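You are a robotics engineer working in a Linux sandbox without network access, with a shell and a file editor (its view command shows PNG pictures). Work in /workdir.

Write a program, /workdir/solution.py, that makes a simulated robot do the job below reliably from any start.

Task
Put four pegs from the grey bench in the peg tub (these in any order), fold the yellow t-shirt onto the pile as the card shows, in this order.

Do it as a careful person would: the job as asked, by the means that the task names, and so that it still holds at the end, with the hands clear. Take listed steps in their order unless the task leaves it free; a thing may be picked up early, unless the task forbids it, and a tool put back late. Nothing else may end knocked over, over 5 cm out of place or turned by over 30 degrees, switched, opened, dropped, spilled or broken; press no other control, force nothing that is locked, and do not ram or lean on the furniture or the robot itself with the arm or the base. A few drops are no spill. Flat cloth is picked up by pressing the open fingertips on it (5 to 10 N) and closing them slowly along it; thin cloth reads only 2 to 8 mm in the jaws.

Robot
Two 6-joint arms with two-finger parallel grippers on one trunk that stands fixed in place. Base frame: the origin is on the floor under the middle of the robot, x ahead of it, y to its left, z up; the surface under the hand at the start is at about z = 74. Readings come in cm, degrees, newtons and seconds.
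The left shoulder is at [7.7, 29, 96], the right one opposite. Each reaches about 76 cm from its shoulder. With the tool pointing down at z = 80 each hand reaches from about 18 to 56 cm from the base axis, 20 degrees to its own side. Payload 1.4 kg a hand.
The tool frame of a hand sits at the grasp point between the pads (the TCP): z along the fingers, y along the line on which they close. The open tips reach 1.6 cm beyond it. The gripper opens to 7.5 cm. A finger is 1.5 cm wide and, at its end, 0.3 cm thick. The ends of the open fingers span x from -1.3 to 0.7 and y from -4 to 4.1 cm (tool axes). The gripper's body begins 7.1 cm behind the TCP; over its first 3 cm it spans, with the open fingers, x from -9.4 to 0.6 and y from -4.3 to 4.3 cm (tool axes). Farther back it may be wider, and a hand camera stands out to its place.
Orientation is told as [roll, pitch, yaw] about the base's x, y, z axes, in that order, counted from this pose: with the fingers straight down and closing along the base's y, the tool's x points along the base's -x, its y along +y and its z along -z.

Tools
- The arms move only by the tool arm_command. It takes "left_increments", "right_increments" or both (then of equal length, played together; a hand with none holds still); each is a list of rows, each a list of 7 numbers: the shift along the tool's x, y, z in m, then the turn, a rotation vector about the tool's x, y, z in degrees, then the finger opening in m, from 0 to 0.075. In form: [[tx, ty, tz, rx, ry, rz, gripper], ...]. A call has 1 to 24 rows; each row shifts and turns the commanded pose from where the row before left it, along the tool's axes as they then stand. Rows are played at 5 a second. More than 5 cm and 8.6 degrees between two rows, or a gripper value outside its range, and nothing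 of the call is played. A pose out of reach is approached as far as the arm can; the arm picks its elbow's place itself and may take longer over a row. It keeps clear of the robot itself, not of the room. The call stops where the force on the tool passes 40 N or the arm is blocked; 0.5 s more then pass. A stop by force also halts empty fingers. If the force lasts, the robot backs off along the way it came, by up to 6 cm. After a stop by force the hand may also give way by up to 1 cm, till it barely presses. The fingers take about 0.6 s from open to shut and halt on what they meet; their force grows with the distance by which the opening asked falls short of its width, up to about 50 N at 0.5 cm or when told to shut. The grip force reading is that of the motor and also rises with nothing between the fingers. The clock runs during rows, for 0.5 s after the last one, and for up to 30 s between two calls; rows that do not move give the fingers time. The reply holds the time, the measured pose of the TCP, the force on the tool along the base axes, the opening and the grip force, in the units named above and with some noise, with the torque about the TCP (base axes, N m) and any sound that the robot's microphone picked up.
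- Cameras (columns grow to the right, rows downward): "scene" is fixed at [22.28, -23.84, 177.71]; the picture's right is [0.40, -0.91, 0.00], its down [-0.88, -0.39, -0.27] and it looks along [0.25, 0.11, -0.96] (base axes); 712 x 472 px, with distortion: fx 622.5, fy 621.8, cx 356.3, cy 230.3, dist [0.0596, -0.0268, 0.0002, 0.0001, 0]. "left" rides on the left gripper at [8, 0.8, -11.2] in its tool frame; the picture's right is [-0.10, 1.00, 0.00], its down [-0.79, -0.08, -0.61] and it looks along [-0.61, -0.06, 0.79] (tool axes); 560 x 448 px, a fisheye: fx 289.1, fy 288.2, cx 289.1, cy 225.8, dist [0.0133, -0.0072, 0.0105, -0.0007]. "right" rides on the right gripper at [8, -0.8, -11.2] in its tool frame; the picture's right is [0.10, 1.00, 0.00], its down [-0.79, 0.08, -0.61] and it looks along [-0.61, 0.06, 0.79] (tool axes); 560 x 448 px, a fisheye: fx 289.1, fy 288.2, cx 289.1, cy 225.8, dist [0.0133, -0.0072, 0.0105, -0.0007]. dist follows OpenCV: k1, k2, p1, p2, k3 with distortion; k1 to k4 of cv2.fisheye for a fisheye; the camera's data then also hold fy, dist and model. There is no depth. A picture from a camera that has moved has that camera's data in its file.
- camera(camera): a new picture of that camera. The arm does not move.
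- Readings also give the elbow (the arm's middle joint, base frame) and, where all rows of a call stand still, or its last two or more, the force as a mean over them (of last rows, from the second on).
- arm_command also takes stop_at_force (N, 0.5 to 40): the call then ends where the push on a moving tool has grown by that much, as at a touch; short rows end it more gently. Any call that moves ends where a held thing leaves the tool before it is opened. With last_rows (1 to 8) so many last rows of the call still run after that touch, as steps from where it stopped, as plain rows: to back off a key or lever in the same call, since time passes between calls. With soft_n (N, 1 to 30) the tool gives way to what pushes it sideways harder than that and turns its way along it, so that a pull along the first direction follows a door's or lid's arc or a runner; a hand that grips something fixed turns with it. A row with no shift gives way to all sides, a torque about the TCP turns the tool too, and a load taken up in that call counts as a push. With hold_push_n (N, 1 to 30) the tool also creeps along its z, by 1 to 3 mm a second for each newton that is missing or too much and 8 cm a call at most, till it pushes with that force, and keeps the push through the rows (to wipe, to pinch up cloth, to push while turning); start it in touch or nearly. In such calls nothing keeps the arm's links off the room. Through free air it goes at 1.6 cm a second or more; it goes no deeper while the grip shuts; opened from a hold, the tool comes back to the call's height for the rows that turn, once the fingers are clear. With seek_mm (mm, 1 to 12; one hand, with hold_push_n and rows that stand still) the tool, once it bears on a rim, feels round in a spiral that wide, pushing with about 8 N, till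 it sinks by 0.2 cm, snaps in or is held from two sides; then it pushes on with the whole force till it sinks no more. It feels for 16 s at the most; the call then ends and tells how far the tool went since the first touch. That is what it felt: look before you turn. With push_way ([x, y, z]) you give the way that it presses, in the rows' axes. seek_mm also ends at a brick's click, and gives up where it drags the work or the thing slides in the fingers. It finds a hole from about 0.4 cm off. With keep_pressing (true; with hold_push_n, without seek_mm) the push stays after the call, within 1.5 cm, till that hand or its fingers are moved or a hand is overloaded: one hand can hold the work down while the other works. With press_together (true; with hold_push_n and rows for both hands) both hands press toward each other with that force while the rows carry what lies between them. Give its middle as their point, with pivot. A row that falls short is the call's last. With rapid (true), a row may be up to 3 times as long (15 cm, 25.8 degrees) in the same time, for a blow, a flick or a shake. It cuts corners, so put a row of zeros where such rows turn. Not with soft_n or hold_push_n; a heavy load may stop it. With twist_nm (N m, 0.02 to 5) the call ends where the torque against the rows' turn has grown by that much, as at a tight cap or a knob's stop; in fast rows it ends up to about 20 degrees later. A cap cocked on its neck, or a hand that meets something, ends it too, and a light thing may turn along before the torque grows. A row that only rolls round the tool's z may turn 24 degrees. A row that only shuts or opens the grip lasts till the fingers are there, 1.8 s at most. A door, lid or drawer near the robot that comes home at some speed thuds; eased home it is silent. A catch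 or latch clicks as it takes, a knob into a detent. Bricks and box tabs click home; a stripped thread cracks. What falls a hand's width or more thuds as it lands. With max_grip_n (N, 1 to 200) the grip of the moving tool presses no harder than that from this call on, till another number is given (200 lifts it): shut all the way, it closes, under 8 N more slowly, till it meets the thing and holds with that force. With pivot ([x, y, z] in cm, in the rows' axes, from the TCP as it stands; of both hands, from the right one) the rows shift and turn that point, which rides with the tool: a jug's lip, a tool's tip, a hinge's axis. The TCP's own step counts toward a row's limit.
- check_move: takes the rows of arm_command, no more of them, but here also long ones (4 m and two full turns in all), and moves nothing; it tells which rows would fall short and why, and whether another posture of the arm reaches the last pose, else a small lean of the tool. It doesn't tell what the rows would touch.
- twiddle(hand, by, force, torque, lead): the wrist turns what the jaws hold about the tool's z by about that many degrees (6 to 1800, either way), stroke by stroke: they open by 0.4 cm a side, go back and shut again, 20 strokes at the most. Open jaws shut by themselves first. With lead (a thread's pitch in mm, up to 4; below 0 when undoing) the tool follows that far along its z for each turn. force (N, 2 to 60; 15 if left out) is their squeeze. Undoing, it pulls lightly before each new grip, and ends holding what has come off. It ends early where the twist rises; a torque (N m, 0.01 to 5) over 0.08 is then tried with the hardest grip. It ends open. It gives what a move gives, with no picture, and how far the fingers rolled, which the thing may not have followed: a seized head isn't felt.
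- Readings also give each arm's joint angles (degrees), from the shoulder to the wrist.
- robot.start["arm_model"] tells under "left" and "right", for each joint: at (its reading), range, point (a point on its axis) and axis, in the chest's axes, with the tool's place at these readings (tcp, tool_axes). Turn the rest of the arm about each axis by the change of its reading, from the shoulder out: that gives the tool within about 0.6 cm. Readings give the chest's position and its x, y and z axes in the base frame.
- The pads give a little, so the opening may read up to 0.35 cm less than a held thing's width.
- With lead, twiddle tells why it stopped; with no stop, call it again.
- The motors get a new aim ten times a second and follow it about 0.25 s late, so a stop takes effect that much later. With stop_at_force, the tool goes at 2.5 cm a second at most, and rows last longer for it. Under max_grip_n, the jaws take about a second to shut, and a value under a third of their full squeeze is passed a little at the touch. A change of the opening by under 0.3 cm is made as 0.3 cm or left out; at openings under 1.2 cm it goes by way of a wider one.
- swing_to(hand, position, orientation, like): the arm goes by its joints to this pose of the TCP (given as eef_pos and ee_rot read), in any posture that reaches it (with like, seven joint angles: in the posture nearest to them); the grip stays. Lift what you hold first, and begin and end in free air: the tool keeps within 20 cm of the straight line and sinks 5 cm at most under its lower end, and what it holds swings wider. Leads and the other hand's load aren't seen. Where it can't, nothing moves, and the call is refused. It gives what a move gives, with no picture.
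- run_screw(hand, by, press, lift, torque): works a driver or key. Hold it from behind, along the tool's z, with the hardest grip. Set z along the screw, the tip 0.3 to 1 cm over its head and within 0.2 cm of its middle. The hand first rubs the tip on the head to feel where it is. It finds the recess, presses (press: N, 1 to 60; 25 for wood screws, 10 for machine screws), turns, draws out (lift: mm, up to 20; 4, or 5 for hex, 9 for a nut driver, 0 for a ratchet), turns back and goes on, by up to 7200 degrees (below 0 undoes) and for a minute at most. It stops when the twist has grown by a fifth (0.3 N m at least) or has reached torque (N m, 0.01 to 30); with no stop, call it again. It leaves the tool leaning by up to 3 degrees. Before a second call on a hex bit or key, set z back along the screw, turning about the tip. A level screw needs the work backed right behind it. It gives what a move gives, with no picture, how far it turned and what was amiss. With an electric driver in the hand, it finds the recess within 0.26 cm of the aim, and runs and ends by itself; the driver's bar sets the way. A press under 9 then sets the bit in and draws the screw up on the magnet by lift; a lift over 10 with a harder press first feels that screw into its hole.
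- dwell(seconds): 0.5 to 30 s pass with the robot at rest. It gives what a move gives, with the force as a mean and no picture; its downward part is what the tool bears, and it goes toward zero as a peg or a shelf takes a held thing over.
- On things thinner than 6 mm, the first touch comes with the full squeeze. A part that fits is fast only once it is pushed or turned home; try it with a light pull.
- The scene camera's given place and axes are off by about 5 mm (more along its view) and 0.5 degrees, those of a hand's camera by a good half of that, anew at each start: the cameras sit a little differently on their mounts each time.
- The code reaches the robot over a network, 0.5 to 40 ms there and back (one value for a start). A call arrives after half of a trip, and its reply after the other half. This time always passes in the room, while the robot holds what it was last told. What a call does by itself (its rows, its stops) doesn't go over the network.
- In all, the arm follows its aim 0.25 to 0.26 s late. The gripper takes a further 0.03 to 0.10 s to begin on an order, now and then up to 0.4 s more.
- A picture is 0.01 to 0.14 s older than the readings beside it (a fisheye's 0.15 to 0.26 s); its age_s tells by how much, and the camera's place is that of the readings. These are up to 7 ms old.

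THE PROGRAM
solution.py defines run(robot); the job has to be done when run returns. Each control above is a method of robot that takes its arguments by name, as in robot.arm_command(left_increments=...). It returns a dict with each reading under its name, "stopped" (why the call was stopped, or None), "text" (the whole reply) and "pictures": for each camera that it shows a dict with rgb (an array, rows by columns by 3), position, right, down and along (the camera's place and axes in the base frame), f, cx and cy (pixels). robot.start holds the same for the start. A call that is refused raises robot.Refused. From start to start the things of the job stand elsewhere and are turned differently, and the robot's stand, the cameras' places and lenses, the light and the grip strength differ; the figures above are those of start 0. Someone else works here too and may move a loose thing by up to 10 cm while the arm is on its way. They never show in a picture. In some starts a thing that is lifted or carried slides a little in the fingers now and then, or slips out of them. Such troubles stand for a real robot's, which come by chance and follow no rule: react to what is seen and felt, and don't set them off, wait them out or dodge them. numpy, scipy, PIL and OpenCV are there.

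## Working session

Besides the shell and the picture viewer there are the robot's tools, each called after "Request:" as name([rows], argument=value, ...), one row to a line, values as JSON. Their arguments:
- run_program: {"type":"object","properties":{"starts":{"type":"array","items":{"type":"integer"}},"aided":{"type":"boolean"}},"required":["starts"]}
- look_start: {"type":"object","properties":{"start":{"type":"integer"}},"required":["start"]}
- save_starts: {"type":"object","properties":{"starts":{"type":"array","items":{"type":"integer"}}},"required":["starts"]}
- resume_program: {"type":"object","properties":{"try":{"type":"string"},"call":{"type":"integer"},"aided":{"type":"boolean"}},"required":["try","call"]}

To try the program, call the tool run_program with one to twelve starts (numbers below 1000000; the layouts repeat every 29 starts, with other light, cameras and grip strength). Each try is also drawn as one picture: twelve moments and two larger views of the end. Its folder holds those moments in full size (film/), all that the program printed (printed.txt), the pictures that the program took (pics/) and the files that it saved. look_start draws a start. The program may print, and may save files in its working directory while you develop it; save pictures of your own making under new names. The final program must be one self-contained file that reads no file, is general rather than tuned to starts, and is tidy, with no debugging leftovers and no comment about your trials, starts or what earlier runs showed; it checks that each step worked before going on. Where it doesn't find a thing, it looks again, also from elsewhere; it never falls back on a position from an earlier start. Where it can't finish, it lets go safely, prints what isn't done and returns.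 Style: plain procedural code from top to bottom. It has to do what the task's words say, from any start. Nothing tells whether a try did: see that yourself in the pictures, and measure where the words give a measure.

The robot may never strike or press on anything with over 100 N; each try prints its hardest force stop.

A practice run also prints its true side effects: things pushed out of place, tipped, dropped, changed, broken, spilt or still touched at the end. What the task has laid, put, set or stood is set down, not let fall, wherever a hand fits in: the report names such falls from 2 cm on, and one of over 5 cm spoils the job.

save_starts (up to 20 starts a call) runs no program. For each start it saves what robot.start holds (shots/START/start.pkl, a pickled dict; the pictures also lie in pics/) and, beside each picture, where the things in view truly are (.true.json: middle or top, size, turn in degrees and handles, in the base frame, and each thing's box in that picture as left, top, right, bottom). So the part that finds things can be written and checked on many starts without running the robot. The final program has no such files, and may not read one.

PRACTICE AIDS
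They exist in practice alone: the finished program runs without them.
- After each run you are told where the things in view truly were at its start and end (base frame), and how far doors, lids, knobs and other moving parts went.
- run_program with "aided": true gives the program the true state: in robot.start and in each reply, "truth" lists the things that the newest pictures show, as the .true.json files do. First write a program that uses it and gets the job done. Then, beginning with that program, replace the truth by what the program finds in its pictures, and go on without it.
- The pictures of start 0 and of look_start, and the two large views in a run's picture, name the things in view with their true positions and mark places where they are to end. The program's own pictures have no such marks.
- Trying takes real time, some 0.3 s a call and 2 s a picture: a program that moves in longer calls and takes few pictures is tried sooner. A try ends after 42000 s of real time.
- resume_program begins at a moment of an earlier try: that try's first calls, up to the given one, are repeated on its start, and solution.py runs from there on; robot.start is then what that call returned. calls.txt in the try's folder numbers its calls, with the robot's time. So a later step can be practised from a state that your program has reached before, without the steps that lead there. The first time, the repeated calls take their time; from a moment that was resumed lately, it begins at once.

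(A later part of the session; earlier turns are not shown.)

```bash
cd /workdir; cat src/g_pile.py; cat dev/hooks.py dev/mk.sh; ls dev
```

```text
# ---------------------------------------------------------------- the pile

def plan_turn(fold, collar, surface, pile):
    """Postures for both hands: over the shirt's fold, on it, up to a pile's far edge, and down onto that pile."""
    middle, angle, length = pile[:2], pile[2], pile[3]
    inward, height = np.array([[-1.6, 23], [-1.6, 16.5], [4.4, 11.5], [10.4, 7], [16.4, 2.6], [length - 1.6, 1.2]]).T
    lay = at(middle + (length / 2 - inward[:, None]) * unit(angle), state["pile_top"] + height)
    back, height = np.array([[1.1, 4], [1.1, 0.3 - PRESS], [2, 6], [4, 13], [6, 20], [7, lay[0, 2] - surface]]).T
    lift = at(fold + back[:, None] * unit(collar), surface + height)
    path = np.concatenate([lift, np.linspace(lift[-1], lay[0], 5)[1:], lay[1:]])
    ahead = angle + wrap(collar - angle, 180)
    spin, tilt = (np.interp(np.arange(len(path)), (5, 9, 13), values)[:, None]
                  for values in (vec(0, 1, 1) * (angle - ahead), (0, 0.55, 1)))
    flip, lean, last_tilt = choices((90, -90), np.arange(0, 41, 5), (45, 35, 25))
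    ways, costs = {}, {}
    for hand, side in zip(HANDS, (1, -1)):
        axes = tool(ahead + flip, lean, ahead - 90 * side)[:, None]
        axes = turned(UP * spin) @ turned(at(unit(ahead - 90), 0) * tilt * last_tilt[:, None, None]) @ axes
        tips = path[:, :2] + 6.5 * side * unit(ahead + 90 + spin[:, 0])
        tcp = at(tips - 1.6 * axes[..., :2, 2], path[:, 2] + tip_drop(axes, 0))
        ways[hand] = np.concatenate([solve(hand, tcp[:, :2], axes[:, :2]), tilted(hand, tcp[:, 2:], axes[:, 2:])], 1)
        able = headroom(hand, ways[hand]).min(1) > -0.5
        ways[hand], costs[hand] = ways[hand][able], (lean ** 2 + 20 * (45 - last_tilt))[able]
        if not able.any():
            return None
    cost = costs["left"][:, None] + costs["right"]
    for pair in zip(*np.unravel_index(np.argsort(cost, None), cost.shape)):
        best = {hand: ways[hand][k] for hand, k in zip(HANDS, pair)}
        if gap(best).min() > 2.8:
            return [{hand: best[hand][part] for hand in HANDS} for part in (slice(2), slice(2, 10), slice(10, None))]


def easy_angle(place):
    """The heading, near to the one it had, in which the pile is easiest to push home from this place."""
    home = state["pile_home"]
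    most = np.clip(0.6 * norm(home[:2] - place), 10, 20)
    return home[2] + np.clip(wrap(heading(home[:2] - place) - home[2], 90), -most, most)


def can_turn(fold, collar, spare):
    """Whether both hands can lay the shirt on the pile where it stands, and could if it stood this much off."""
    offs = ((0, 0, 0), (0.6, -0.8, -1.5), (0.6, -0.8, 1.5), (-1, 0, 0))
    return all(plan_turn(fold, collar, BENCH, state["pile"] + spare * vec(*off, 0, 0)) for off in offs)


def plan_dock(fold, collar):
    """The nearest place and heading for the pile at which both hands can lay the shirt on it, with some to spare."""
    pile = state["pile"]
    middle, angle = sampled(np.arange(-40, 41, 5.0), 40000)
    rim = np.stack(choices((-0.5, 0, 0.5), (-0.5, 0, 0.5)), 1) * pile[3:]
    shares = np.linspace(0.2, 1, 5)[:, None]
    way = cell(placed(rim, pile[:2] + (middle - pile[:2]) * shares[..., None], pile[2] + (angle - pile[2]) * shares))
    room = -depth(state["shirt"] | (state["card"] > 0) | (norm(GRID - state["tub"]) < TUB_RADIUS))[way].max((0, 2))
    hang = placed(vec((pile[3] / 2 + 2, 6.5), (pile[3] / 2 + 6, 10), (pile[3] / 2 + 6, -10)), middle, angle)
    cost = norm(middle - pile[:2]) + 0.6 * abs(angle - easy_angle(middle)) + 3 * short_of(room, 4) + 99 * (room < 1)
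    cost += 3 * short_of(depth(state["bench"])[way][-1], 3).max(1) + 3 * short_of(middle[:, 0], 43 + 0.15 * abs(angle))
    cost += 0.5 * state["card"][cell(hang)].max(1) + 5 * short_of(-norm(hang[:, 0] - BASE["left"][:2]), -73)
    try:
        for _ in range(50):
            best = cost.argmin()
            state["pile"] = np.r_[middle[best], angle[best], pile[3:]]
            map_things()
            if can_turn(fold, collar, 2):
                log("dock", middle[best], angle[best], cost[best])  #dev
                return middle[best], angle[best]
            cost[(norm(middle - middle[best]) < 3) & (abs(angle - angle[best]) < 12)] = np.inf
    finally:
        state["pile"] = pile
        map_things()
    raise Trouble("there is no place where both hands reach the pile")


def plan_slide_of_pile(hand, spots, yaws, leans, height):
    """Cost and postures that take the open, level fingertips through these spots with the best of these yaws."""
    axes = tool(yaws[..., None], leans[:, None])
    ways = solve(hand, at(spots[:, None] - 1.6 * axes[..., :2, 2], height + tip_drop(axes, WIDE)), axes)
    cost = abs(leans[:, None]) + short_of(ways[..., 2], 35) + 0.05 * abs(ways[..., 5])
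    cost[headroom(hand, ways) < -0.5] = np.inf
    best = cost.min(2).mean(1).argmin()
    return cost[best].min(1).mean(), ways[best, np.arange(len(spots)), cost[best].argmin(1)]


def easiest_slide(*task):
    options = {hand: plan_slide_of_pile(hand, *task) for hand in HANDS}
    hand = min(HANDS, key=lambda hand: options[hand][0])
    return options[hand][0], hand, options[hand][1]


def fetch_pile(fold, collar):
    """Press on the pile and draw it over the bench, till both hands can lay the shirt on it."""
    goal = None
    for _ in range(10):
        middle, angle = state["pile"][:2], state["pile"][2]
        if can_turn(fold, collar, 0.3):
            return
        if goal is None or norm(goal[0] - middle) < 1.5:
            goal = plan_dock(fold, collar)
        shift = unit(heading(goal[0] - middle)) * min(norm(goal[0] - middle) + 1.8, 16)
        shares = np.linspace(0, 1, 5)
        yaw, sign = choices(np.arange(-180, 180, 10), (1, -1))
        yaws = yaw[:, None] + np.clip(1.2 * wrap(goal[1] - angle), -20, 20) * shares
        for nearer in (0, 2, 4):
            spots = middle - nearer * unit(bearing(nearest_hand(middle), middle)) + shift * shares[:, None]
            cost, hand, way = easiest_slide(spots, yaws, sign[:, None] * np.arange(0, 54, 3.0), state["pile_top"] - DRAG_PRESS)
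            if np.isfinite(cost):
                break
        else:
            raise Trouble("the pile is out of reach")
        park(OTHER[hand])
        travel({hand: shifted(hand, way[0], 5 * UP)}, opening=WIDE)
        press({hand: way[0]}, DRAG_PRESS)
        move({hand: shifted(hand, way[1:], aim_point(hand) - pose_of(hand, way[0])[0])}, step=2, rest=1)
        log("dragged", hand, middle, shift, lag(hand))  #dev
        rise([hand], 6)
        state["pile"] = seek(nearest_hand(middle + shift), find_pile, middle + shift, "the pile")
        tell("slid")  #dev
        map_things()
    raise Trouble("the pile could not be drawn within reach")


def see_stack():
    """Middle, heading, length and breadth of the shirt that lies on the pile."""
    state["shirt"] = norm(GRID - state["pile"][:2]) < 5
    see_shirt(state["pile_top"] + 1.5)
    middle, angle, *sides = box_of(opened(state["shirt"], 2))
    off = wrap(angle - state["pile"][2], 90)
    tell("stack")  #dev
    return np.r_[middle, state["pile"][2] + off, sides[::-1] if abs(wrap(angle - state["pile"][2], 180)) > 45 else sides]


def put_on_pile(fold, collar):
    """Hang the shirt from the corners of its fold and lay it on the pile, which turns it over; again if it lies off."""
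    surface, target = BENCH, state["pile"].copy()
    for _ in range(3):
        planned = plan_turn(fold, collar, surface, target)
        if not planned:
            break
        plans, over, down = planned
        approach(plans, 4, surface + 1.2)
        pinch(plans, 4)
        move(over, step=3, rest=3)
        state["robot"].camera(camera="scene")  #dev
        move(down, step=2.2, rest=1)
        log("laid", *[lag(h) for h in HANDS], *[width(h) for h in HANDS])  #dev
        grip(HANDS, 2.2, rest=1)
        move({hand: [shifted(hand, aim_joints(hand), at(-4 * unit(target[2]), 2.5))] for hand in HANDS}, step=2)
        rise(HANDS, 6)
        off = see_stack() - state["pile"]
        log("off", off)  #dev
        if norm(off[:2]) < 1.2 and abs(off[2]) < 5:
            return off
        target[:3] -= 0.8 * np.clip(off[:3], (-3, -3, -8), (3, 3, 8))
        surface, collar = state["pile_top"], state["pile"][2] + off[2]
        fold, collar, _ = find_fold(state["pile"][:2] + off[:2] - 11 * unit(collar), collar)
    if surface == BENCH:
        raise Trouble("the folded shirt cannot be brought to the pile")
    return off


def push_pile_home(off):
    """Push the pile by the edge of its lowest shirt back to where it stood; the shirt on it lies this much off."""
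    home = state["pile_home"]
    state["heap"] = 8
    for _ in range(12):
        middle, angle = state["pile"][:2], state["pile"][2]
        shift = home[:2] - middle
        if norm(shift) < 2.5:
            return
        aside = abs(shift @ unit(angle + 90)) > 3
        nearer = np.clip(0.5 * (norm(home[:2] - BASE[nearest_hand(home[:2])][:2]) - 50), 1, 9)
        shift -= aside * nearer * unit(angle)
        shares = np.linspace(0, 1, 5)
        options = []
        map_things(clothes=0)
        for normal, half in zip(angle + np.arange(0, 360, 90), state["pile"][[3, 4, 3, 4]] / 2):
            slant = np.clip(wrap(heading(shift) - normal), -28, 28)
            far = min(shift @ unit(normal + slant), 14)
            spins = np.clip(wrap(easy_angle(middle) - angle), -1.3 * far, 1.3 * far) * shares
            spots = middle + far * shares[:, None] * unit(normal + slant)
            spots -= half / np.cos(np.radians(slant)) * unit(normal + slant + spins)
            spots, yaws = np.vstack([spots[0] - 4 * unit(normal), spots]), normal + np.r_[0, spins]
            if far > 1.5:
                leans = np.stack([np.linspace(-22, -43, 8), np.linspace(46, 60, 8)])
                cost, hand, way = easiest_slide(spots, np.stack([yaws + 180, yaws]), leans, BENCH)
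                left_over = shift - far * unit(normal + slant)
                cost = cost / 10 + norm(left_over) + 3 * aside * abs(left_over @ unit(angle + 90))
                options.append((cost, hand, way, normal + spins[-1], np.r_[shift - left_over, spins[-1], 0, 0]))
        cost, hand, way, normal, step = min(options, key=lambda option: option[0], default=[np.inf] * 5)
        map_things()
        if np.isinf(cost):
            break
        park(OTHER[hand])
        travel({hand: shifted(hand, way[0], 8 * UP)}, opening=WIDE)
        move({hand: way[:1]}, step=2.5, rest=1)
        move({hand: shifted(hand, way[1:], -UP * min(lag(hand)[2], 0))}, step=2, rest=1)
        log("pushed", hand, way[0], normal, step, lag(hand))  #dev
        move({hand: [shifted(hand, aim_joints(hand), at(-3.5 * unit(normal), 1))]}, step=2)
        rise([hand], 8)
        state["pile"] = state["pile"] + step
        state["pile"][:3] = (see_stack() - off)[:3]
        log("pile now", state["pile"])  #dev
        map_things()
    if norm(state["pile"][:2] - home[:2]) > 4:
        raise Trouble("the pile is not back in its place")


# ---------------------------------------------------------------- the job

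def run(robot):
    robot = Counted(robot)  #dev
    wake(robot)
    steps = ["put the pegs in the tub", "fold the shirt", "lay the shirt on the pile", "put the pile and the tub back"]
    try:
        views = get_to_know()
        state.update(home=state["tub"], pile_home=state["pile"].copy())
        checkpoint("known")  #dev
        stow_pegs(views)
        steps.pop(0)
        state["spread"] = hem, collar = plan_spread()
        clear_tub_from(work_area(hem, collar))
        state["heap"] = 0
        map_things()
        checkpoint("pegs")  #dev
        fold, collar = fold_shirt()
        steps.pop(0)
        fetch_pile(fold, collar)
        checkpoint("docked")  #dev
        off = put_on_pile(fold, collar)
        checkpoint("pile")  #dev
        steps.pop(0)
        push_pile_home(off)
        put_tub_back()
        steps.pop(0)
        for hand in HANDS:
            park(hand)
    except (Trouble, robot.Refused) as trouble:
        log(traceback.format_exc())  #dev
        let_go()
        print(f"Stopped, as {trouble}. Not done: {'; '.join(steps)}.")
    except Exception:  #dev
        log(traceback.format_exc())  #dev
    pickle.dump(state.get("views"), open("views.pkl", "wb"))  #dev


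import time, pickle, zlib, traceback
T0 = time.time()
CALLS = [0]
LIMIT = 5600


def log(*a):
    with open('log.txt', 'a') as f:
        print(f"{CALLS[0]}:{state['reply'].get('time', 0):.0f}/{time.time()-T0:.0f}", *[str(np.round(x, 1).tolist()).replace(', ', ',') if isinstance(x, (np.ndarray, np.floating, float)) else x for x in a], file=f)


def true(name):
    return [t for t in state.get('truth') or state['reply'].get('truth') or [] if t['name'] == name]


def keep(colours):
    state['kept'] = n = state.get('kept', 0) + 1
    t = (true('yellow t-shirt') or [{}])[0]
    log('seen', n, 'area', int(state['shirt'].sum() * CELL ** 2), t.get('lies_open'), t.get('top_z'))
    with open(f'top{n:02d}.pkl', 'wb') as f:
        f.write(zlib.compress(pickle.dumps((np.clip(np.exp(colours) * 130, 0, 255).astype(np.uint8), state['shirt'], t, CALLS[0]))))


def checkpoint(name):
    log('checkpoint', name)
    with open(f'ck_{name}.pkl', 'wb') as f:
        f.write(zlib.compress(pickle.dumps({k: (v.astype(np.float16) if k == 'card' else v) for k, v in state.items() if k not in ('robot', 'reply', 'views', 'heights', 'free', 'free_of_tub', 'obstacles')})))


class Counted:
    def __init__(s, robot): s.r = robot; s.start = robot.start; s.Refused = robot.Refused
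    def __getattr__(s, name):
        def call(**k):
            CALLS[0] += 1
            if time.time() - T0 > LIMIT: raise TimeoutError
            return getattr(s.r, name)(**k)
        return call


def tell(tag):
    log(tag, *[(n[7:11], np.round(t['centre'], 1).tolist(), t.get('yaw'), t.get('top_z'), t.get('corners')) for n in ('folded green t-shirt', 'folded blue t-shirt', 'yellow t-shirt') for t in true(n)])
#!/bin/bash
# mk.sh [extra dev files...] : src/*.py + hooks + extras -> solution.py
cd /workdir; cat src/*.py dev/hooks.py $(for e in "$@"; do echo dev/$e.py; done) > solution.py; python3 -c "import ast;ast.parse(open('solution.py').read())"; date
an10.py
an10b.py
big.py
c5.py
cal1.py
cal2.py
cal3.py
cal4.py
card.py
cl.py
close.py
dry.py
e1.py
e2.py
e3.py
e4.py
ed.py
fake.py
fin.py
g1.py
g2.py
g3.py
g4.py
g5.py
hooks.py
hooks2.py
k1.py
lay.py
lib.py
lib2.py
maps.py
mk.sh
mos.py
off.py
pick.py
r1.py
r2.py
r3.py
r4.py
r5.py
r6.py
r7.py
s0.py
s1.py
sheet.py
sheet2.py
t1.py
t10.py
t11.py
t12.py
t13.py
t14.py
t15.py
t16.py
t17.py
t18.py
t19.py
t2.py
t20.py
t21.py
t3.py
t4.py
t5.py
t6.py
t7.py
t8.py
t9.py
tk.py
tops.py
tr.py
u1.py
u10.py
u2.py
u3.py
u4.py
u5.py
u6.py
u7.py
u8.py
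u9.py
util.py
v1.py
x1.py
x2.py
x3.py
x4.py
x5.py
y1.py
y2.py
y3.py
y4.py
z1.py
```

```bash
cd /workdir; ls runs | tail -14; cat dev/cl.py; cat dev/tops.py; cat dev/off.py | head -60
```

```text
032_start124
033_start124
034_start145
034_start147
034_start150
034_start152
034_start155
034_start156
034_start157
034_start159
034_start164
034_start165
034_start169
034_start173
"""compact cloth log: cl.py run starts"""
import sys,re
for st in sys.argv[2:]:
    t=open(f'/workdir/runs/{sys.argv[1]}_start{st}/log.txt').read().split('checkpoint pegs')[-1]; out=f'== {st}'
    for l in t.split('\n'):
        m=re.match(r'(\d+):\d+/(\d+) (.*)',l)
        if not m:
            if 'Error' in l or 'Trouble:' in l: out+=' '+l[-70:]
            continue
        s=m[3]
        if s.startswith('seen'): out+=f'\n{s.split()[1]}@{m[1]}/{m[2]} a{s.split()[3]}'
        elif not re.match('press|span|creep|STOP|lay two 40 |hem 0|Traceback|pile|carry',s): out+=' | '+re.sub(r'(\.\d)\d+',r'\1',s)[:75]
    print(out)
"""tops.py run starts... : contact sheet of kept top views"""
from off import *
run=sys.argv[1]; rows=[]; N=int(os.environ.get('N',10)); S=float(os.environ.get('S',.5)); F=int(os.environ.get('F',0))
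for st in sys.argv[2:]:
    ims=[]
    for f in sorted(glob.glob(f'runs/{run}_start{st}/top*.pkl'))[F:F+N]:
        im,m,t,call=pickle.loads(zlib.decompress(open(f,'rb').read())); im=im.copy()
        im[abs(depth(m))<.2]=(0,255,255)
        if t.get('own_corners'):
            for c,p in zip('ABbaN',t['own_corners']+[t['neck']]): cv2.putText(im,c,tuple((px(p)+(-7,7)).tolist()),0,.75,(255,0,0),2)
        im=im[80:350,150:450].copy(); cv2.putText(im,f'{st}/{f[-6:-4]}:{call}',(2,22),0,.8,(255,255,255),2); ims.append(cv2.resize(im,None,fx=S,fy=S,interpolation=cv2.INTER_AREA))
    rows+=ims+[np.zeros((int(round(270*S)),int(300*S),3),np.uint8)]*(N-len(ims))
save(rows,N)
"""offline access to src/*"""
import sys,glob,pickle,time,types; sys.path.insert(0,'/workdir/dev')
import util
for f in sorted(glob.glob('/workdir/src/*.py')): exec(compile(open(f).read(),f,'exec'))
QUIET=[0]
def log(*a):
    if not QUIET[0]: print(*[np.round(x, 1).tolist() if isinstance(x, (np.ndarray, np.floating, float)) else x for x in a])
def boot(st): wake(types.SimpleNamespace(start=pickle.load(open(f'/workdir/shots/{st%29}/start.pkl','rb'))))
def views10(st):
    import an10
    boot(st); V,pegs=an10.load(st); out=[]
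    for h,tag,cam,rj,aj,oj in V:
        if tag=='quick': continue
        place,frame=state['mount'][h]; axes=frame_of(cam)@frame.T
        out.append(dict(cam,hand=h,tag=tag,motors=solve(h,cam['position']-axes@place,axes,limited=False),hidden=SHUT_FINGERS,other=oj))
    return out,pegs
def show(colours): return np.clip(np.exp(colours)*130,0,255).astype(np.uint8)
def px(xy):
    r,c=cell(np.asarray(xy,float)[...,:2]); return np.stack([c,r],-1).astype(np.int32)
def save(ims,n,name='s',scale=1):
    im=util.grid(ims,n)
    if scale!=1: im=cv2.resize(im,None,fx=scale,fy=scale,interpolation=cv2.INTER_AREA)
    cv2.imwrite(f'/workdir/tmp/{name}.png',im[...,::-1])
import zlib,os,re
def load_run(run,st):
    """views of a run with pictures, state offsets set from log"""
    d=f'/workdir/runs/{run}_start{st}'; boot(st)
    V=pickle.load(open(d+'/views.pkl','rb')); F=sorted((f for f in glob.glob(d+'/pics/*.png') if not os.path.basename(f).startswith('000')),key=lambda f:int(os.path.basename(f).split('_')[0]))
    assert len(V)==len(F),(len(V),len(F))
    import json
    for h in HANDS:
        p=json.load(open(d+f'/pics/000_{h}.json')); p={k:np.array(v) if isinstance(v,list) else v for k,v in p.items()}
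    F=[f for v,f in zip(V,F) if v]; V=[v for v in V if v]
    for v,f in zip(V,F): v['rgb']=cv2.imread(f)[...,::-1].copy(); v['call']=int(os.path.basename(f).split('_')[0])-1
    m=re.search(r'(\d+):.*calibrated \d+ \S+ (\[.*?\]) (\[.*?\])',open(d+'/log.txt').read())
    if m:
        x=np.array(eval(m[2])).reshape(2,9)
        for h,e in zip(HANDS,x): state['offsets'][h],state['skew'][h]=e[:6],e[6:]
        state['pile_top']=eval(m[3])[2]; state['cal_call']=int(m[1])
    for h in HANDS:
        S=[v for v in V[:14] if v['hand']==h]
        if S: learn_tint(S)
    return V
def load_ck(run,st,name='known'):
    boot(st); saved=pickle.loads(zlib.decompress(open(f'/workdir/runs/{run}_start{st}/ck_{name}.pkl','rb').read()))
    state.update({k: v for k, v in saved.items() if k not in ('aim', 'opening', 'kept', 'truth')}); state['card']=state['card'].astype(float); map_things()
```

```bash
cd /workdir; for s in 145 147 150 152 155 156 157 159 164 165 169 173; do echo "== $s"; grep -E "strip |taut|pair|face up|trouble|checkpoint|STOP|resync|seen " runs/034_start$s/log.txt | sed -E 's/^[0-9]+:[0-9]+\/([0-9]+)/\1/' | awk '{printf "%s | ", substr($0,1,48)} END {print ""}' | cut -c1-1900; done
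```

```text
== 145
210 checkpoint known | 381 checkpoint pegs | 394 seen 1 area 313 0.2 80.5 | 395 strip right [42.2,8.8] -90.0 68.0 -7.3 | 596 seen 2 area 409 0.3 79.4 | 597 strip right [42.2,8.8] -90.0 68.0 -7.3 | 831 seen 3 area 545 0.4 78.0 | 831 pair [[42.7,10.0],[38.0,-37.0]] False | 966 taut 44.6 False | 1102 seen 4 area 1022 0.7 77.7 | 1102 face up True 179.0 False | 1102 strip right [47.0,5.0] -90.0 68.0 -7.4 | 1226 strip left [40.5,-20.0] 90.0 52.0 -2.7 | 1415 seen 5 area 522 0.4 78.4 | 1415 pair [[47.7,20.6],[44.0,-23.1]] False | 1614 taut 44.2 False | 1736 seen 6 area 789 0.6 77.9 | 1736 pair [[58.1,2.7],[31.5,-27.4]] False | 2014 taut 37.6 False | 2212 seen 7 area 542 0.4 79.1 | 2212 pair [[54.7,4.2],[34.0,-22.4]] False | 2644 taut 38.1 False | 2786 seen 8 area 150 0.2 79.5 | 2786 strip right [42.2,8.8] -90.0 68.0 -7.3 | 3114 seen 9 area 557 0.4 77.9 | 3114 strip right [42.2,8.8] -90.0 68.0 -7.3 | 3208 STOP stopped in row 5 (right hand): the hel | 3208 trouble stopped in row 5 (right hand): the  | 3225 seen 10 area 517 0.4 77.8 | 3225 strip right [42.2,8.8] -90.0 68.0 -7.3 | 3579 seen 11 area 446 0.3 80.2 | 3579 strip right [42.2,8.8] -90.0 68.0 -7.3 | 4060 seen 12 area 468 0.3 78.6 | 4060 pair [[44.5,11.7],[41.5,-34.1]] False | 4416 taut 41.1 False | 4608 seen 13 area 847 0.6 78.5 | 4608 pair [[31.5,18.5],[59.4,-11.7]] False | 4896 taut 36.6 False | 5058 seen 14 area 578 0.4 79.6 | 5058 pair [[30.4,14.0],[54.7,-9.2]] False | 5271 taut 37.3 False | 5385 seen 15 area 346 0.3 80.0 | 5385 pair [[45.0,0.2],[31.5,-22.7]] False | 5601 taut 29.5 True |     return lay_by_two(*pair) | 
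== 147
209 checkpoint known | 285 resync left [2.0,-1.4,-0.4] | 293 trouble a peg was missed | 299 resync left [-2.2,1.2,1.9] | 380 resync left [2.2,-1.2,-0.2] | 386 trouble a peg was missed | 393 resync left [-0.9,1.1,3.1] | 445 resync left [1.8,-1.3,-0.3] | 452 trouble a peg was missed | 458 resync left [-0.7,1.0,2.9] | 503 resync left [2.2,-1.3,-0.3] | 510 trouble a peg was missed | 516 resync left [-0.7,1.2,3.2] | 569 resync left [1.9,-1.4,0.1] | 576 trouble a peg was missed | 583 resync left [-0.8,1.1,3.0] | 
== 150
205 checkpoint known | 384 checkpoint pegs | 400 seen 1 area 319 0.2 80.5 | 400 strip right [47.0,6.2] -75.0 68.0 -6.8 | 681 seen 2 area 433 0.3 78.6 | 681 strip right [47.0,6.2] -75.0 68.0 -6.8 | 959 seen 3 area 581 0.4 78.9 | 959 pair [[46.2,5.8],[62.2,-32.9]] False | 1186 taut 44.0 False | 1280 seen 4 area 1085 0.8 77.4 | 1280 face up True 186.5 False | 1280 strip right [42.2,7.0] -70.0 68.0 -6.5 | 1468 seen 5 area 562 0.4 78.5 | 1468 pair [[38.2,6.0],[64.7,-32.2]] False | 1604 taut 50.1 False | 1714 seen 6 area 948 0.7 76.4 | 1714 pair [[32.8,17.9],[62.9,-19.9]] False | 1850 taut 45.3 False | 1950 seen 7 area 910 0.6 77.4 | 1950 pair [[60.5,6.2],[63.7,-20.2]] True | 2111 taut 28.7 True | 2326 seen 8 area 1206 0.8 76.8 | 2326 checkpoint flat | 2440 seen 9 area 981 0.7 77.2 | 2544 seen 10 area 909 0.6 77.9 | 2648 seen 11 area 749 0.5 77.9 | 2824 seen 12 area 639 0.4 77.8 | 2824 checkpoint sides | 2824 trouble the hem fold is out of reach | 2840 seen 13 area 637 0.4 77.8 | 2840 strip right [47.0,6.2] -75.0 68.0 -6.8 | 3186 seen 14 area 534 0.4 78.2 | 3186 pair [[50.5,7.4],[65.2,-34.4]] False | 3425 taut 45.1 False | 3640 seen 15 area 631 0.5 79.3 | 3640 pair [[33.4,14.7],[56.9,-11.7]] False | 4139 taut 36.3 False | 4246 STOP None ["right hand out of reach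, approa | 4299 seen 16 area 741 0.5 79.6 | 4299 pair [[35.7,20.2],[60.2,-12.2]] False | 4707 taut 44.7 False | 4814 STOP None ["right hand out of reach, approa | 4845 seen 17 area 401 0.3 79.4 | 4846 pair [[35.7,15.5],[51.7,-7.8]] False | 5155 taut 34.0 False | 5242 STOP None ["right hand out of reach, approa | 5254 resync right [-1.7,-1.6,-0.2] | 5276 seen 18 area 650 0.5 79.6 | 5277 pair [[35.6,14.0],[58.4,-15.0]] False | 5573 taut 46.9 False |     return lay_by_two(*pair) | 
== 152
174 checkpoint known | 367 checkpoint pegs | 377 seen 1 area 312 0.2 80.5 | 377 strip left [27.5,41.0] -80.0 68.0 -6.8 | 688 seen 2 area 441 0.3 79.1 | 688 strip left [27.5,41.0] -80.0 68.0 -6.8 | 879 seen 3 area 675 0.5 76.8 | 880 pair [[28.0,43.7],[45.9,-2.7]] False | 1079 taut 50.6 False | 1176 seen 4 area 858 0.6 76.8 | 1177 pair [[17.1,43.6],[47.9,9.5]] False | 1381 taut 40.0 False | 1493 seen 5 area 893 0.6 78.4 | 1493 face up False 80.7 False | 1493 pair [[51.1,35.5],[48.7,6.6]] True | 1657 taut 27.7 True | 1803 seen 6 area 1121 0.8 79.0 | 1803 strip right [28.5,21.0] -65.0 68.0 -6.4 | 1999 seen 7 area 552 0.4 79.6 | 1999 pair [[28.0,22.2],[55.4,-11.7]] False | 2244 taut 45.3 False | 2431 seen 8 area 751 0.5 77.8 | 2431 pair [[22.0,43.5],[49.6,16.3]] False | 2687 taut 38.9 False | 2812 STOP None ["left hand out of reach, approac | 2851 seen 9 area 859 0.6 79.1 | 2851 pair [[48.7,39.7],[49.1,14.0]] True | 3116 taut 29.4 True | 3306 seen 10 area 1260 0.8 77.5 | 3306 known pair [0, 1] [[42.0,32.0],[23.4,-2.0]] | 3631 taut 46.7 False | 3848 STOP None ["right hand out of reach, approa | 3881 resync left [-1.0,-0.4,-2.2] | 3888 seen 11 area 1011 0.7 77.0 | 3888 face up False 181.8 True | 4181 taut 29.3 True | 4361 seen 12 area 1131 0.8 79.4 | 4361 known pair [0, 1] [[38.5,35.1],[34.0,5.3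]] | 4714 taut 38.4 False | 4847 seen 13 area 860 0.6 78.3 | 4847 face up False 165.4 True | 5008 taut 31.3 True | 5147 seen 14 area 1194 0.8 79.5 | 5147 known pair [0, 1] [[41.4,34.3],[34.2,5.7]] | 5411 taut 38.3 False | 5544 seen 15 area 896 0.6 77.7 | 5544 face up False 169.0 True | 
== 155
214 checkpoint known | 384 checkpoint pegs | 390 seen 1 area 305 0.2 80.5 | 390 strip right [34.2,15.8] -90.0 68.0 -7.3 | 622 seen 2 area 442 0.3 77.9 | 622 strip right [34.2,15.8] -90.0 68.0 -7.3 | 829 seen 3 area 559 0.4 79.7 | 829 pair [[36.0,17.6],[28.2,-32.1]] False | 959 taut 48.5 False | 1068 seen 4 area 847 0.6 77.3 | 1068 pair [[21.7,22.3],[48.6,-12.0]] False | 1216 taut 45.8 False | 1333 seen 5 area 999 0.7 76.6 | 1333 face up False 185.7 True | 1437 taut 31.1 True | 1558 seen 6 area 1219 0.8 78.0 | 1559 strip right [35.8,16.5] -90.0 68.0 -7.4 | 1679 strip left [30.8,-21.2] 70.0 60.0 -5.8 | 1905 seen 7 area 427 0.3 79.0 | 1905 pair [[49.5,15.7],[33.5,-23.5]] False | 2213 taut 40.4 False | 2427 seen 8 area 438 0.3 80.3 | 2427 pair [[22.7,17.8],[41.6,-2.0]] False | 2662 taut 30.8 False | 2816 seen 9 area 1038 0.7 78.8 | 2816 pair [[22.7,32.5],[53.4,3.3]] False | 3081 taut 41.8 False | 3256 seen 10 area 469 0.4 79.4 | 3256 pair [[40.3,3.5],[24.0,-24.8]] False | 3788 taut 33.8 False | 4081 seen 11 area 583 0.4 79.9 | 4081 pair [[47.8,18.8],[20.5,-3.8]] False | 4409 taut 38.9 False | 4614 seen 12 area 303 0.2 79.6 | 4614 strip right [34.2,15.8] -90.0 68.0 -7.3 | 4842 seen 13 area 447 0.3 80.8 | 4842 strip right [34.2,15.8] -90.0 68.0 -7.3 | 5038 seen 14 area 544 0.4 79.6 | 5038 pair [[33.5,17.9],[45.7,-20.5]] False | 5203 taut 41.0 False | 5284 seen 15 area 640 0.4 78.7 | 5284 strip left [35.5,33.2] -90.0 60.0 -6.4 | 5422 seen 16 area 629 0.4 79.7 | 5422 strip right [34.2,15.8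] -90.0 68.0 -7.3 | 
== 156
201 checkpoint known | 380 checkpoint pegs | 389 seen 1 area 299 0.2 80.5 | 389 strip right [33.2,20.2] -60.0 68.0 -6.2 | 663 seen 2 area 510 0.4 77.8 | 663 strip right [33.2,20.2] -60.0 68.0 -6.2 | 875 seen 3 area 576 0.4 79.4 | 875 pair [[34.5,21.6],[41.6,-25.9]] False | 1075 taut 49.5 False | 1200 seen 4 area 952 0.7 77.7 | 1200 pair [[54.4,8.7],[23.5,-28.1]] False | 1355 taut 45.4 False | 1466 seen 5 area 930 0.7 77.4 | 1466 face up False 182.5 True | 1676 taut 29.3 True | 1816 seen 6 area 1318 0.9 77.4 | 1816 strip right [31.0,13.2] -90.0 68.0 -6.4 | 1959 strip left [38.8,-17.8] 90.0 68.0 -7.0 | 2316 seen 7 area 513 0.4 78.3 | 2316 pair [[45.3,22.9],[37.8,-21.4]] False | 2587 taut 42.6 False | 2697 STOP None ["right hand out of reach, approa | 2743 seen 8 area 575 0.4 79.6 | 2743 pair [[51.2,0.2],[25.3,-25.5]] False | 3145 taut 40.1 False | 3327 seen 9 area 724 0.5 78.3 | 3327 face up False 167.6 True | 3640 STOP None ['right hand out of reach, approa | 3700 taut 30.9 True | 3961 seen 10 area 1295 0.9 77.8 | 3961 checkpoint flat | 3963 resync right [1.1,-2.5,1.0] | 4103 seen 11 area 1089 0.8 77.8 | 4295 seen 12 area 974 0.7 77.8 | 4474 seen 13 area 860 0.6 78.1 | 4642 seen 14 area 653 0.4 77.7 | 4642 checkpoint sides | 4648 resync left [-0.4,1.8,-0.7] | 4804 trouble the cloth could not be pinched | 4882 seen 15 area 670 0.5 77.3 | 4882 strip left [40.2,-16.5] 90.0 68.0 -7.0 | 5123 seen 16 area 760 0.5 77.7 | 5123 pair [[47.2,29.2],[43.7,-17.7]] False | 5274 taut 48.1 False | 5374 seen 17 area 703 0.5 78.3 | 5374 pair [[48.9,3.2],[24.8,-28.4]] False | 5563 taut 38.0 False |     return lay_by_two(*pair) | 
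== 157
216 checkpoint known | 300 STOP stopped in row 2 (left hand): the force | 303 trouble a peg was missed | 451 checkpoint pegs | 459 seen 1 area 298 0.2 80.5 | 459 strip right [38.5,11.8] -90.0 68.0 -7.1 | 622 seen 2 area 389 0.3 78.8 | 623 strip right [38.5,11.8] -90.0 68.0 -7.1 | 794 seen 3 area 469 0.4 78.0 | 794 pair [[39.0,13.2],[44.2,-35.2]] False | 986 taut 47.0 False | 1091 seen 4 area 807 0.6 77.7 | 1091 pair [[30.8,20.7],[54.4,-14.4]] False | 1316 taut 43.1 False | 1433 seen 5 area 911 0.6 77.8 | 1434 face up False 184.8 True | 1554 taut 30.3 True | 1713 seen 6 area 1285 0.9 77.0 | 1713 strip right [39.5,13.8] -90.0 68.0 -7.2 | 1970 seen 7 area 505 0.4 78.7 | 1970 pair [[37.9,16.2],[50.2,-25.5]] False | 2242 taut 45.3 False | 2367 seen 8 area 999 0.7 76.5 | 2367 pair [[27.5,18.4],[59.6,-15.7]] False | 2552 taut 44.2 False | 2663 seen 9 area 931 0.7 76.9 | 2663 face up False 178.4 True | 2893 taut 26.7 True | 3103 seen 10 area 1326 0.9 77.1 | 3103 checkpoint flat | 3315 seen 11 area 1109 0.8 77.1 | 3443 seen 12 area 988 0.7 77.8 | 3626 seen 13 area 782 0.6 77.9 | 3915 seen 14 area 643 0.5 77.9 | 3915 checkpoint sides | 3915 trouble the hem fold is out of reach | 3952 seen 15 area 647 0.5 77.9 | 3953 strip left [41.5,31.8] -95.0 60.0 -6.1 | 4171 seen 16 area 600 0.4 78.3 | 4171 strip right [38.5,11.8] -90.0 68.0 -7.1 | 4409 seen 17 area 531 0.4 77.9 | 4409 pair [[41.6,13.0],[45.2,-32.9]] False | 4680 taut 48.4 False | 4788 seen 18 area 486 0.4 78.0 | 4789 pair [[45.8,0.0],[31.7,-28.4]] False | 5022 taut 35.4 False | 5125 seen 19 area 1150 0.8 76.7 | 5125 pair [[28.6,14.5],[59.4,-15.5]] False | 5311 taut 43.7 False | 5408 seen 20 area 615 0.4 77.5 | 5408 pair [[50.1,3.5],[30.0,-26.7]] False | 5590 taut 34.3 False |     return lay_by_two(*pair) | 
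== 159
209 checkpoint known | 396 checkpoint pegs | 406 seen 1 area 300 0.2 80.5 | 406 strip right [33.5,14.5] -65.0 68.0 -6.4 | 669 seen 2 area 500 0.4 78.7 | 669 strip right [33.5,14.5] -65.0 68.0 -6.4 | 878 seen 3 area 577 0.4 77.8 | 878 pair [[34.0,16.4],[57.9,-22.2]] False | 1094 taut 44.1 False | 1219 seen 4 area 676 0.5 77.9 | 1219 pair [[25.0,19.9],[45.7,-15.7]] False | 1453 taut 45.0 False | 1589 seen 5 area 845 0.6 78.3 | 1589 face up False 184.3 True | 1819 taut 31.0 True | 1938 seen 6 area 1317 0.9 77.5 | 1938 strip right [35.8,17.5] -70.0 68.0 -6.6 | 2230 seen 7 area 530 0.4 77.9 | 2230 pair [[34.5,18.7],[62.1,-12.2]] False | 2598 taut 45.2 False | 2728 seen 8 area 628 0.5 78.9 | 2728 pair [[22.5,18.2],[50.2,-11.2]] False | 3152 taut 40.6 False | 3363 seen 9 area 744 0.6 80.2 | 3363 face up False 191.6 True | 3714 taut 25.7 True | 3964 seen 10 area 1194 0.8 77.7 | 3964 known pair [0, 1] [[35.8,24.3],[36.8,-6.4]] | 4378 taut 33.1 False | 4593 seen 11 area 861 0.6 77.8 | 4593 face up False 177.6 True | 4733 taut 28.4 True | 4884 seen 12 area 1278 0.9 78.3 | 4884 checkpoint flat | 5005 seen 13 area 1070 0.7 77.3 | 5102 seen 14 area 977 0.7 78.1 | 5220 seen 15 area 782 0.5 78.4 | 5353 seen 16 area 643 0.4 78.7 | 5353 checkpoint sides | 5489 seen 17 area 347 0.2 78.7 | 5489 checkpoint hem | 5527 checkpoint docked | 
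== 164
205 checkpoint known | 377 checkpoint pegs | 385 seen 1 area 296 0.2 80.5 | 385 strip right [40.0,-42.5] 90.0 68.0 -7.1 | 562 seen 2 area 720 0.5 78.8 | 562 pair [[37.3,1.0],[43.2,-43.6]] False | 770 taut 49.3 False | 873 seen 3 area 708 0.5 77.0 | 873 pair [[51.7,5.5],[25.9,-20.7]] False | 1107 taut 34.3 False | 1215 seen 4 area 1133 0.8 78.2 | 1215 pair [[29.5,17.2],[63.2,-12.2]] False | 1426 taut 51.4 False | 1526 seen 5 area 688 0.5 76.9 | 1526 pair [[49.6,9.7],[26.3,-25.6]] False | 1737 taut 40.7 False | 1848 seen 6 area 1001 0.7 77.7 | 1848 face up False 171.6 True | 2037 taut 32.1 True | 2217 seen 7 area 1273 0.9 76.9 | 2217 checkpoint flat | 2317 seen 8 area 1120 0.8 76.9 | 2431 seen 9 area 975 0.7 77.1 | 2548 seen 10 area 716 0.5 77.7 | 2726 seen 11 area 604 0.4 78.1 | 2726 checkpoint sides | 3006 seen 12 area 386 0.3 78.7 | 3006 checkpoint hem | 3023 seen 13 area 385 0.3 78.7 | 3023 strip left [46.5,32.5] -100.0 60.0 -6.0 | 3268 strip right [40.0,-42.5] 90.0 68.0 -7.1 | 3726 seen 14 area 461 0.3 78.6 | 3726 pair [[45.0,0.1],[38.5,-45.0]] False | 4105 taut 44.0 False | 4230 seen 15 area 565 0.4 77.4 | 4230 pair [[50.2,7.7],[28.8,-22.7]] False | 4517 taut 39.1 False | 4673 seen 16 area 650 0.5 79.1 | 4673 face up False 246.1 False | 4674 pair [[57.1,4.5],[28.6,-21.5]] False | 4966 taut 42.1 False | 5159 seen 17 area 409 0.3 79.3 | 5159 pair [[32.2,19.5],[45.9,-6.0]] False | 5282 taut 30.4 False | 5382 seen 18 area 818 0.6 78.9 | 5382 pair [[64.1,4.7],[27.8,-15.7]] False | 5537 taut 47.2 False |     return lay_by_two(*pair) | 
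== 165
159 checkpoint known | 348 checkpoint pegs | 358 seen 1 area 296 0.2 80.5 | 358 strip right [50.0,-29.2] 95.0 52.0 -4.7 | 556 seen 2 area 590 0.4 77.9 | 556 strip left [42.5,44.0] -90.0 60.0 -6.3 | 757 seen 3 area 642 0.4 78.7 | 757 pair [[45.5,44.2],[55.4,1.5]] False | 995 taut 44.8 False | 1099 seen 4 area 714 0.5 77.3 | 1099 pair [[57.1,2.7],[34.0,-27.8]] False | 1338 taut 42.1 False | 1453 seen 5 area 884 0.6 77.6 | 1453 face up False 178.6 True | 1624 taut 27.9 True | 1767 seen 6 area 1282 0.9 78.0 | 1767 strip right [41.5,18.0] -65.0 52.0 -2.9 | 1970 seen 7 area 514 0.4 78.0 | 1970 pair [[40.3,17.5],[68.4,-10.5]] False | 2266 taut 43.9 False | 2413 seen 8 area 862 0.6 77.3 | 2413 pair [[33.0,13.2],[61.4,-17.0]] False | 2679 taut 39.6 False | 2816 seen 9 area 798 0.6 78.5 | 2816 pair [[59.0,25.6],[58.5,-1.7]] True | 3108 taut 23.7 True | 3340 seen 10 area 891 0.6 78.7 | 3340 pair [[69.0,14.1],[38.6,-13.7]] False | 3521 taut 43.0 False | 3692 seen 11 area 752 0.5 77.1 | 3692 pair [[34.0,13.6],[53.7,-30.2]] False | 4000 taut 46.5 False | 4251 seen 12 area 750 0.5 77.8 | 4251 pair [[57.4,5.2],[34.0,-32.6]] False | 4641 taut 45.1 False | 4744 seen 13 area 848 0.6 77.5 | 4744 pair [[61.9,5.2],[36.0,-29.8]] False | 5049 taut 46.7 False | 5178 seen 14 area 637 0.5 77.9 | 5178 pair [[57.4,0.5],[33.2,-30.9]] False | 5431 taut 45.3 False | 5531 seen 15 area 618 0.5 77.9 | 5531 strip right [50.0,-29.2] 95.0 52.0 -4.7 | 
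== 169
199 checkpoint known | 370 checkpoint pegs | 378 seen 1 area 303 0.2 80.5 | 379 strip right [37.5,17.5] -90.0 68.0 -7.0 | 545 seen 2 area 477 0.4 79.2 | 545 strip right [37.5,17.5] -90.0 68.0 -7.0 | 867 seen 3 area 536 0.4 80.4 | 867 strip right [37.5,17.5] -90.0 68.0 -7.0 | 1086 seen 4 area 645 0.5 78.7 | 1086 pair [[38.3,16.9],[28.8,-24.6]] False | 1296 taut 43.3 False | 1401 seen 5 area 741 0.5 77.1 | 1401 pair [[53.6,6.2],[28.6,-22.7]] False | 1617 taut 36.0 False | 1731 seen 6 area 533 0.4 78.3 | 1731 pair [[52.4,2.8],[30.5,-19.4]] False | 2001 taut 39.1 False | 2189 seen 7 area 384 0.3 79.7 | 2189 pair [[31.2,20.9],[42.9,-1.7]] False | 2517 taut 29.8 False | 2642 seen 8 area 574 0.4 79.0 | 2642 pair [[57.4,4.7],[32.8,-14.4]] False | 2901 taut 44.7 False | 3084 seen 9 area 932 0.7 77.5 | 3084 face up False 178.1 True | 3334 taut 28.6 True | 3546 seen 10 area 1342 0.9 76.2 | 3547 strip right [36.8,15.2] -90.0 68.0 -7.0 | 3752 strip left [40.5,-13.0] 90.0 52.0 -5.7 | 4137 seen 11 area 514 0.4 77.6 | 4137 pair [[48.0,31.3],[43.5,-14.0]] False | 4558 taut 43.7 False | 4721 seen 12 area 830 0.6 78.0 | 4721 pair [[57.6,8.0],[29.0,-22.7]] False | 5052 taut 40.0 False | 5190 seen 13 area 650 0.5 78.4 | 5190 face up False 163.8 True | 5364 taut 28.9 True | 5514 seen 14 area 1281 0.9 77.4 | 5514 checkpoint flat | 
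== 173
206 checkpoint known | 350 checkpoint pegs | 368 seen 1 area 303 0.2 80.5 | 368 strip left [44.5,-13.2] 90.0 60.0 -4.6 | 559 seen 2 area 386 0.3 78.9 | 559 strip left [44.5,-13.2] 90.0 60.0 -4.6 | 745 seen 3 area 500 0.4 79.0 | 745 pair [[42.5,28.6],[47.5,-14.4]] False | 895 taut 38.7 False | 1019 seen 4 area 442 0.3 79.1 | 1019 pair [[50.4,17.7],[33.3,-11.0]] False | 1291 taut 35.4 False | 1401 STOP None ["right hand out of reach, approa | 1436 seen 5 area 610 0.4 79.7 | 1436 pair [[33.8,22.2],[59.0,-0.2]] False | 1651 taut 37.1 False | 1717 STOP None ["right hand out of reach, approa | 1740 resync right [-1.2,-1.7,-0.3] | 1750 seen 6 area 947 0.6 78.6 | 1750 pair [[63.6,12.0],[33.8,-12.9]] False | 2014 taut 45.3 False | 2239 seen 7 area 903 0.6 77.1 | 2239 face up False 175.2 True | 2464 taut 31.4 True | 2629 seen 8 area 1227 0.8 76.3 | 2629 strip right [41.5,17.5] -60.0 60.0 3.1 | 2779 strip left [40.5,-14.8] 85.0 68.0 -6.9 | 3135 seen 9 area 480 0.4 78.6 | 3135 pair [[51.2,28.9],[40.3,-15.1]] False | 3445 taut 47.4 False | 3648 seen 10 area 802 0.6 77.1 | 3649 pair [[59.9,16.5],[32.3,-15.8]] False | 4074 taut 43.2 False | 4213 seen 11 area 894 0.6 77.7 | 4213 face up False 175.2 True | 4484 taut 28.7 True | 4681 seen 12 area 1270 0.9 77.0 | 4681 checkpoint flat | 4787 seen 13 area 1110 0.8 76.8 | 4900 seen 14 area 981 0.7 77.7 | 5045 seen 15 area 802 0.6 77.5 | 5183 seen 16 area 656 0.4 77.5 | 5183 checkpoint sides | 5321 seen 17 area 347 0.2 78.6 | 5321 checkpoint hem | 5322 checkpoint docked | 
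```

```bash
cd /workdir; N=8 S=0.62 python3 dev/tops.py 034 145 150 155 156 157 159 165 169
```

```text
(no output)
```

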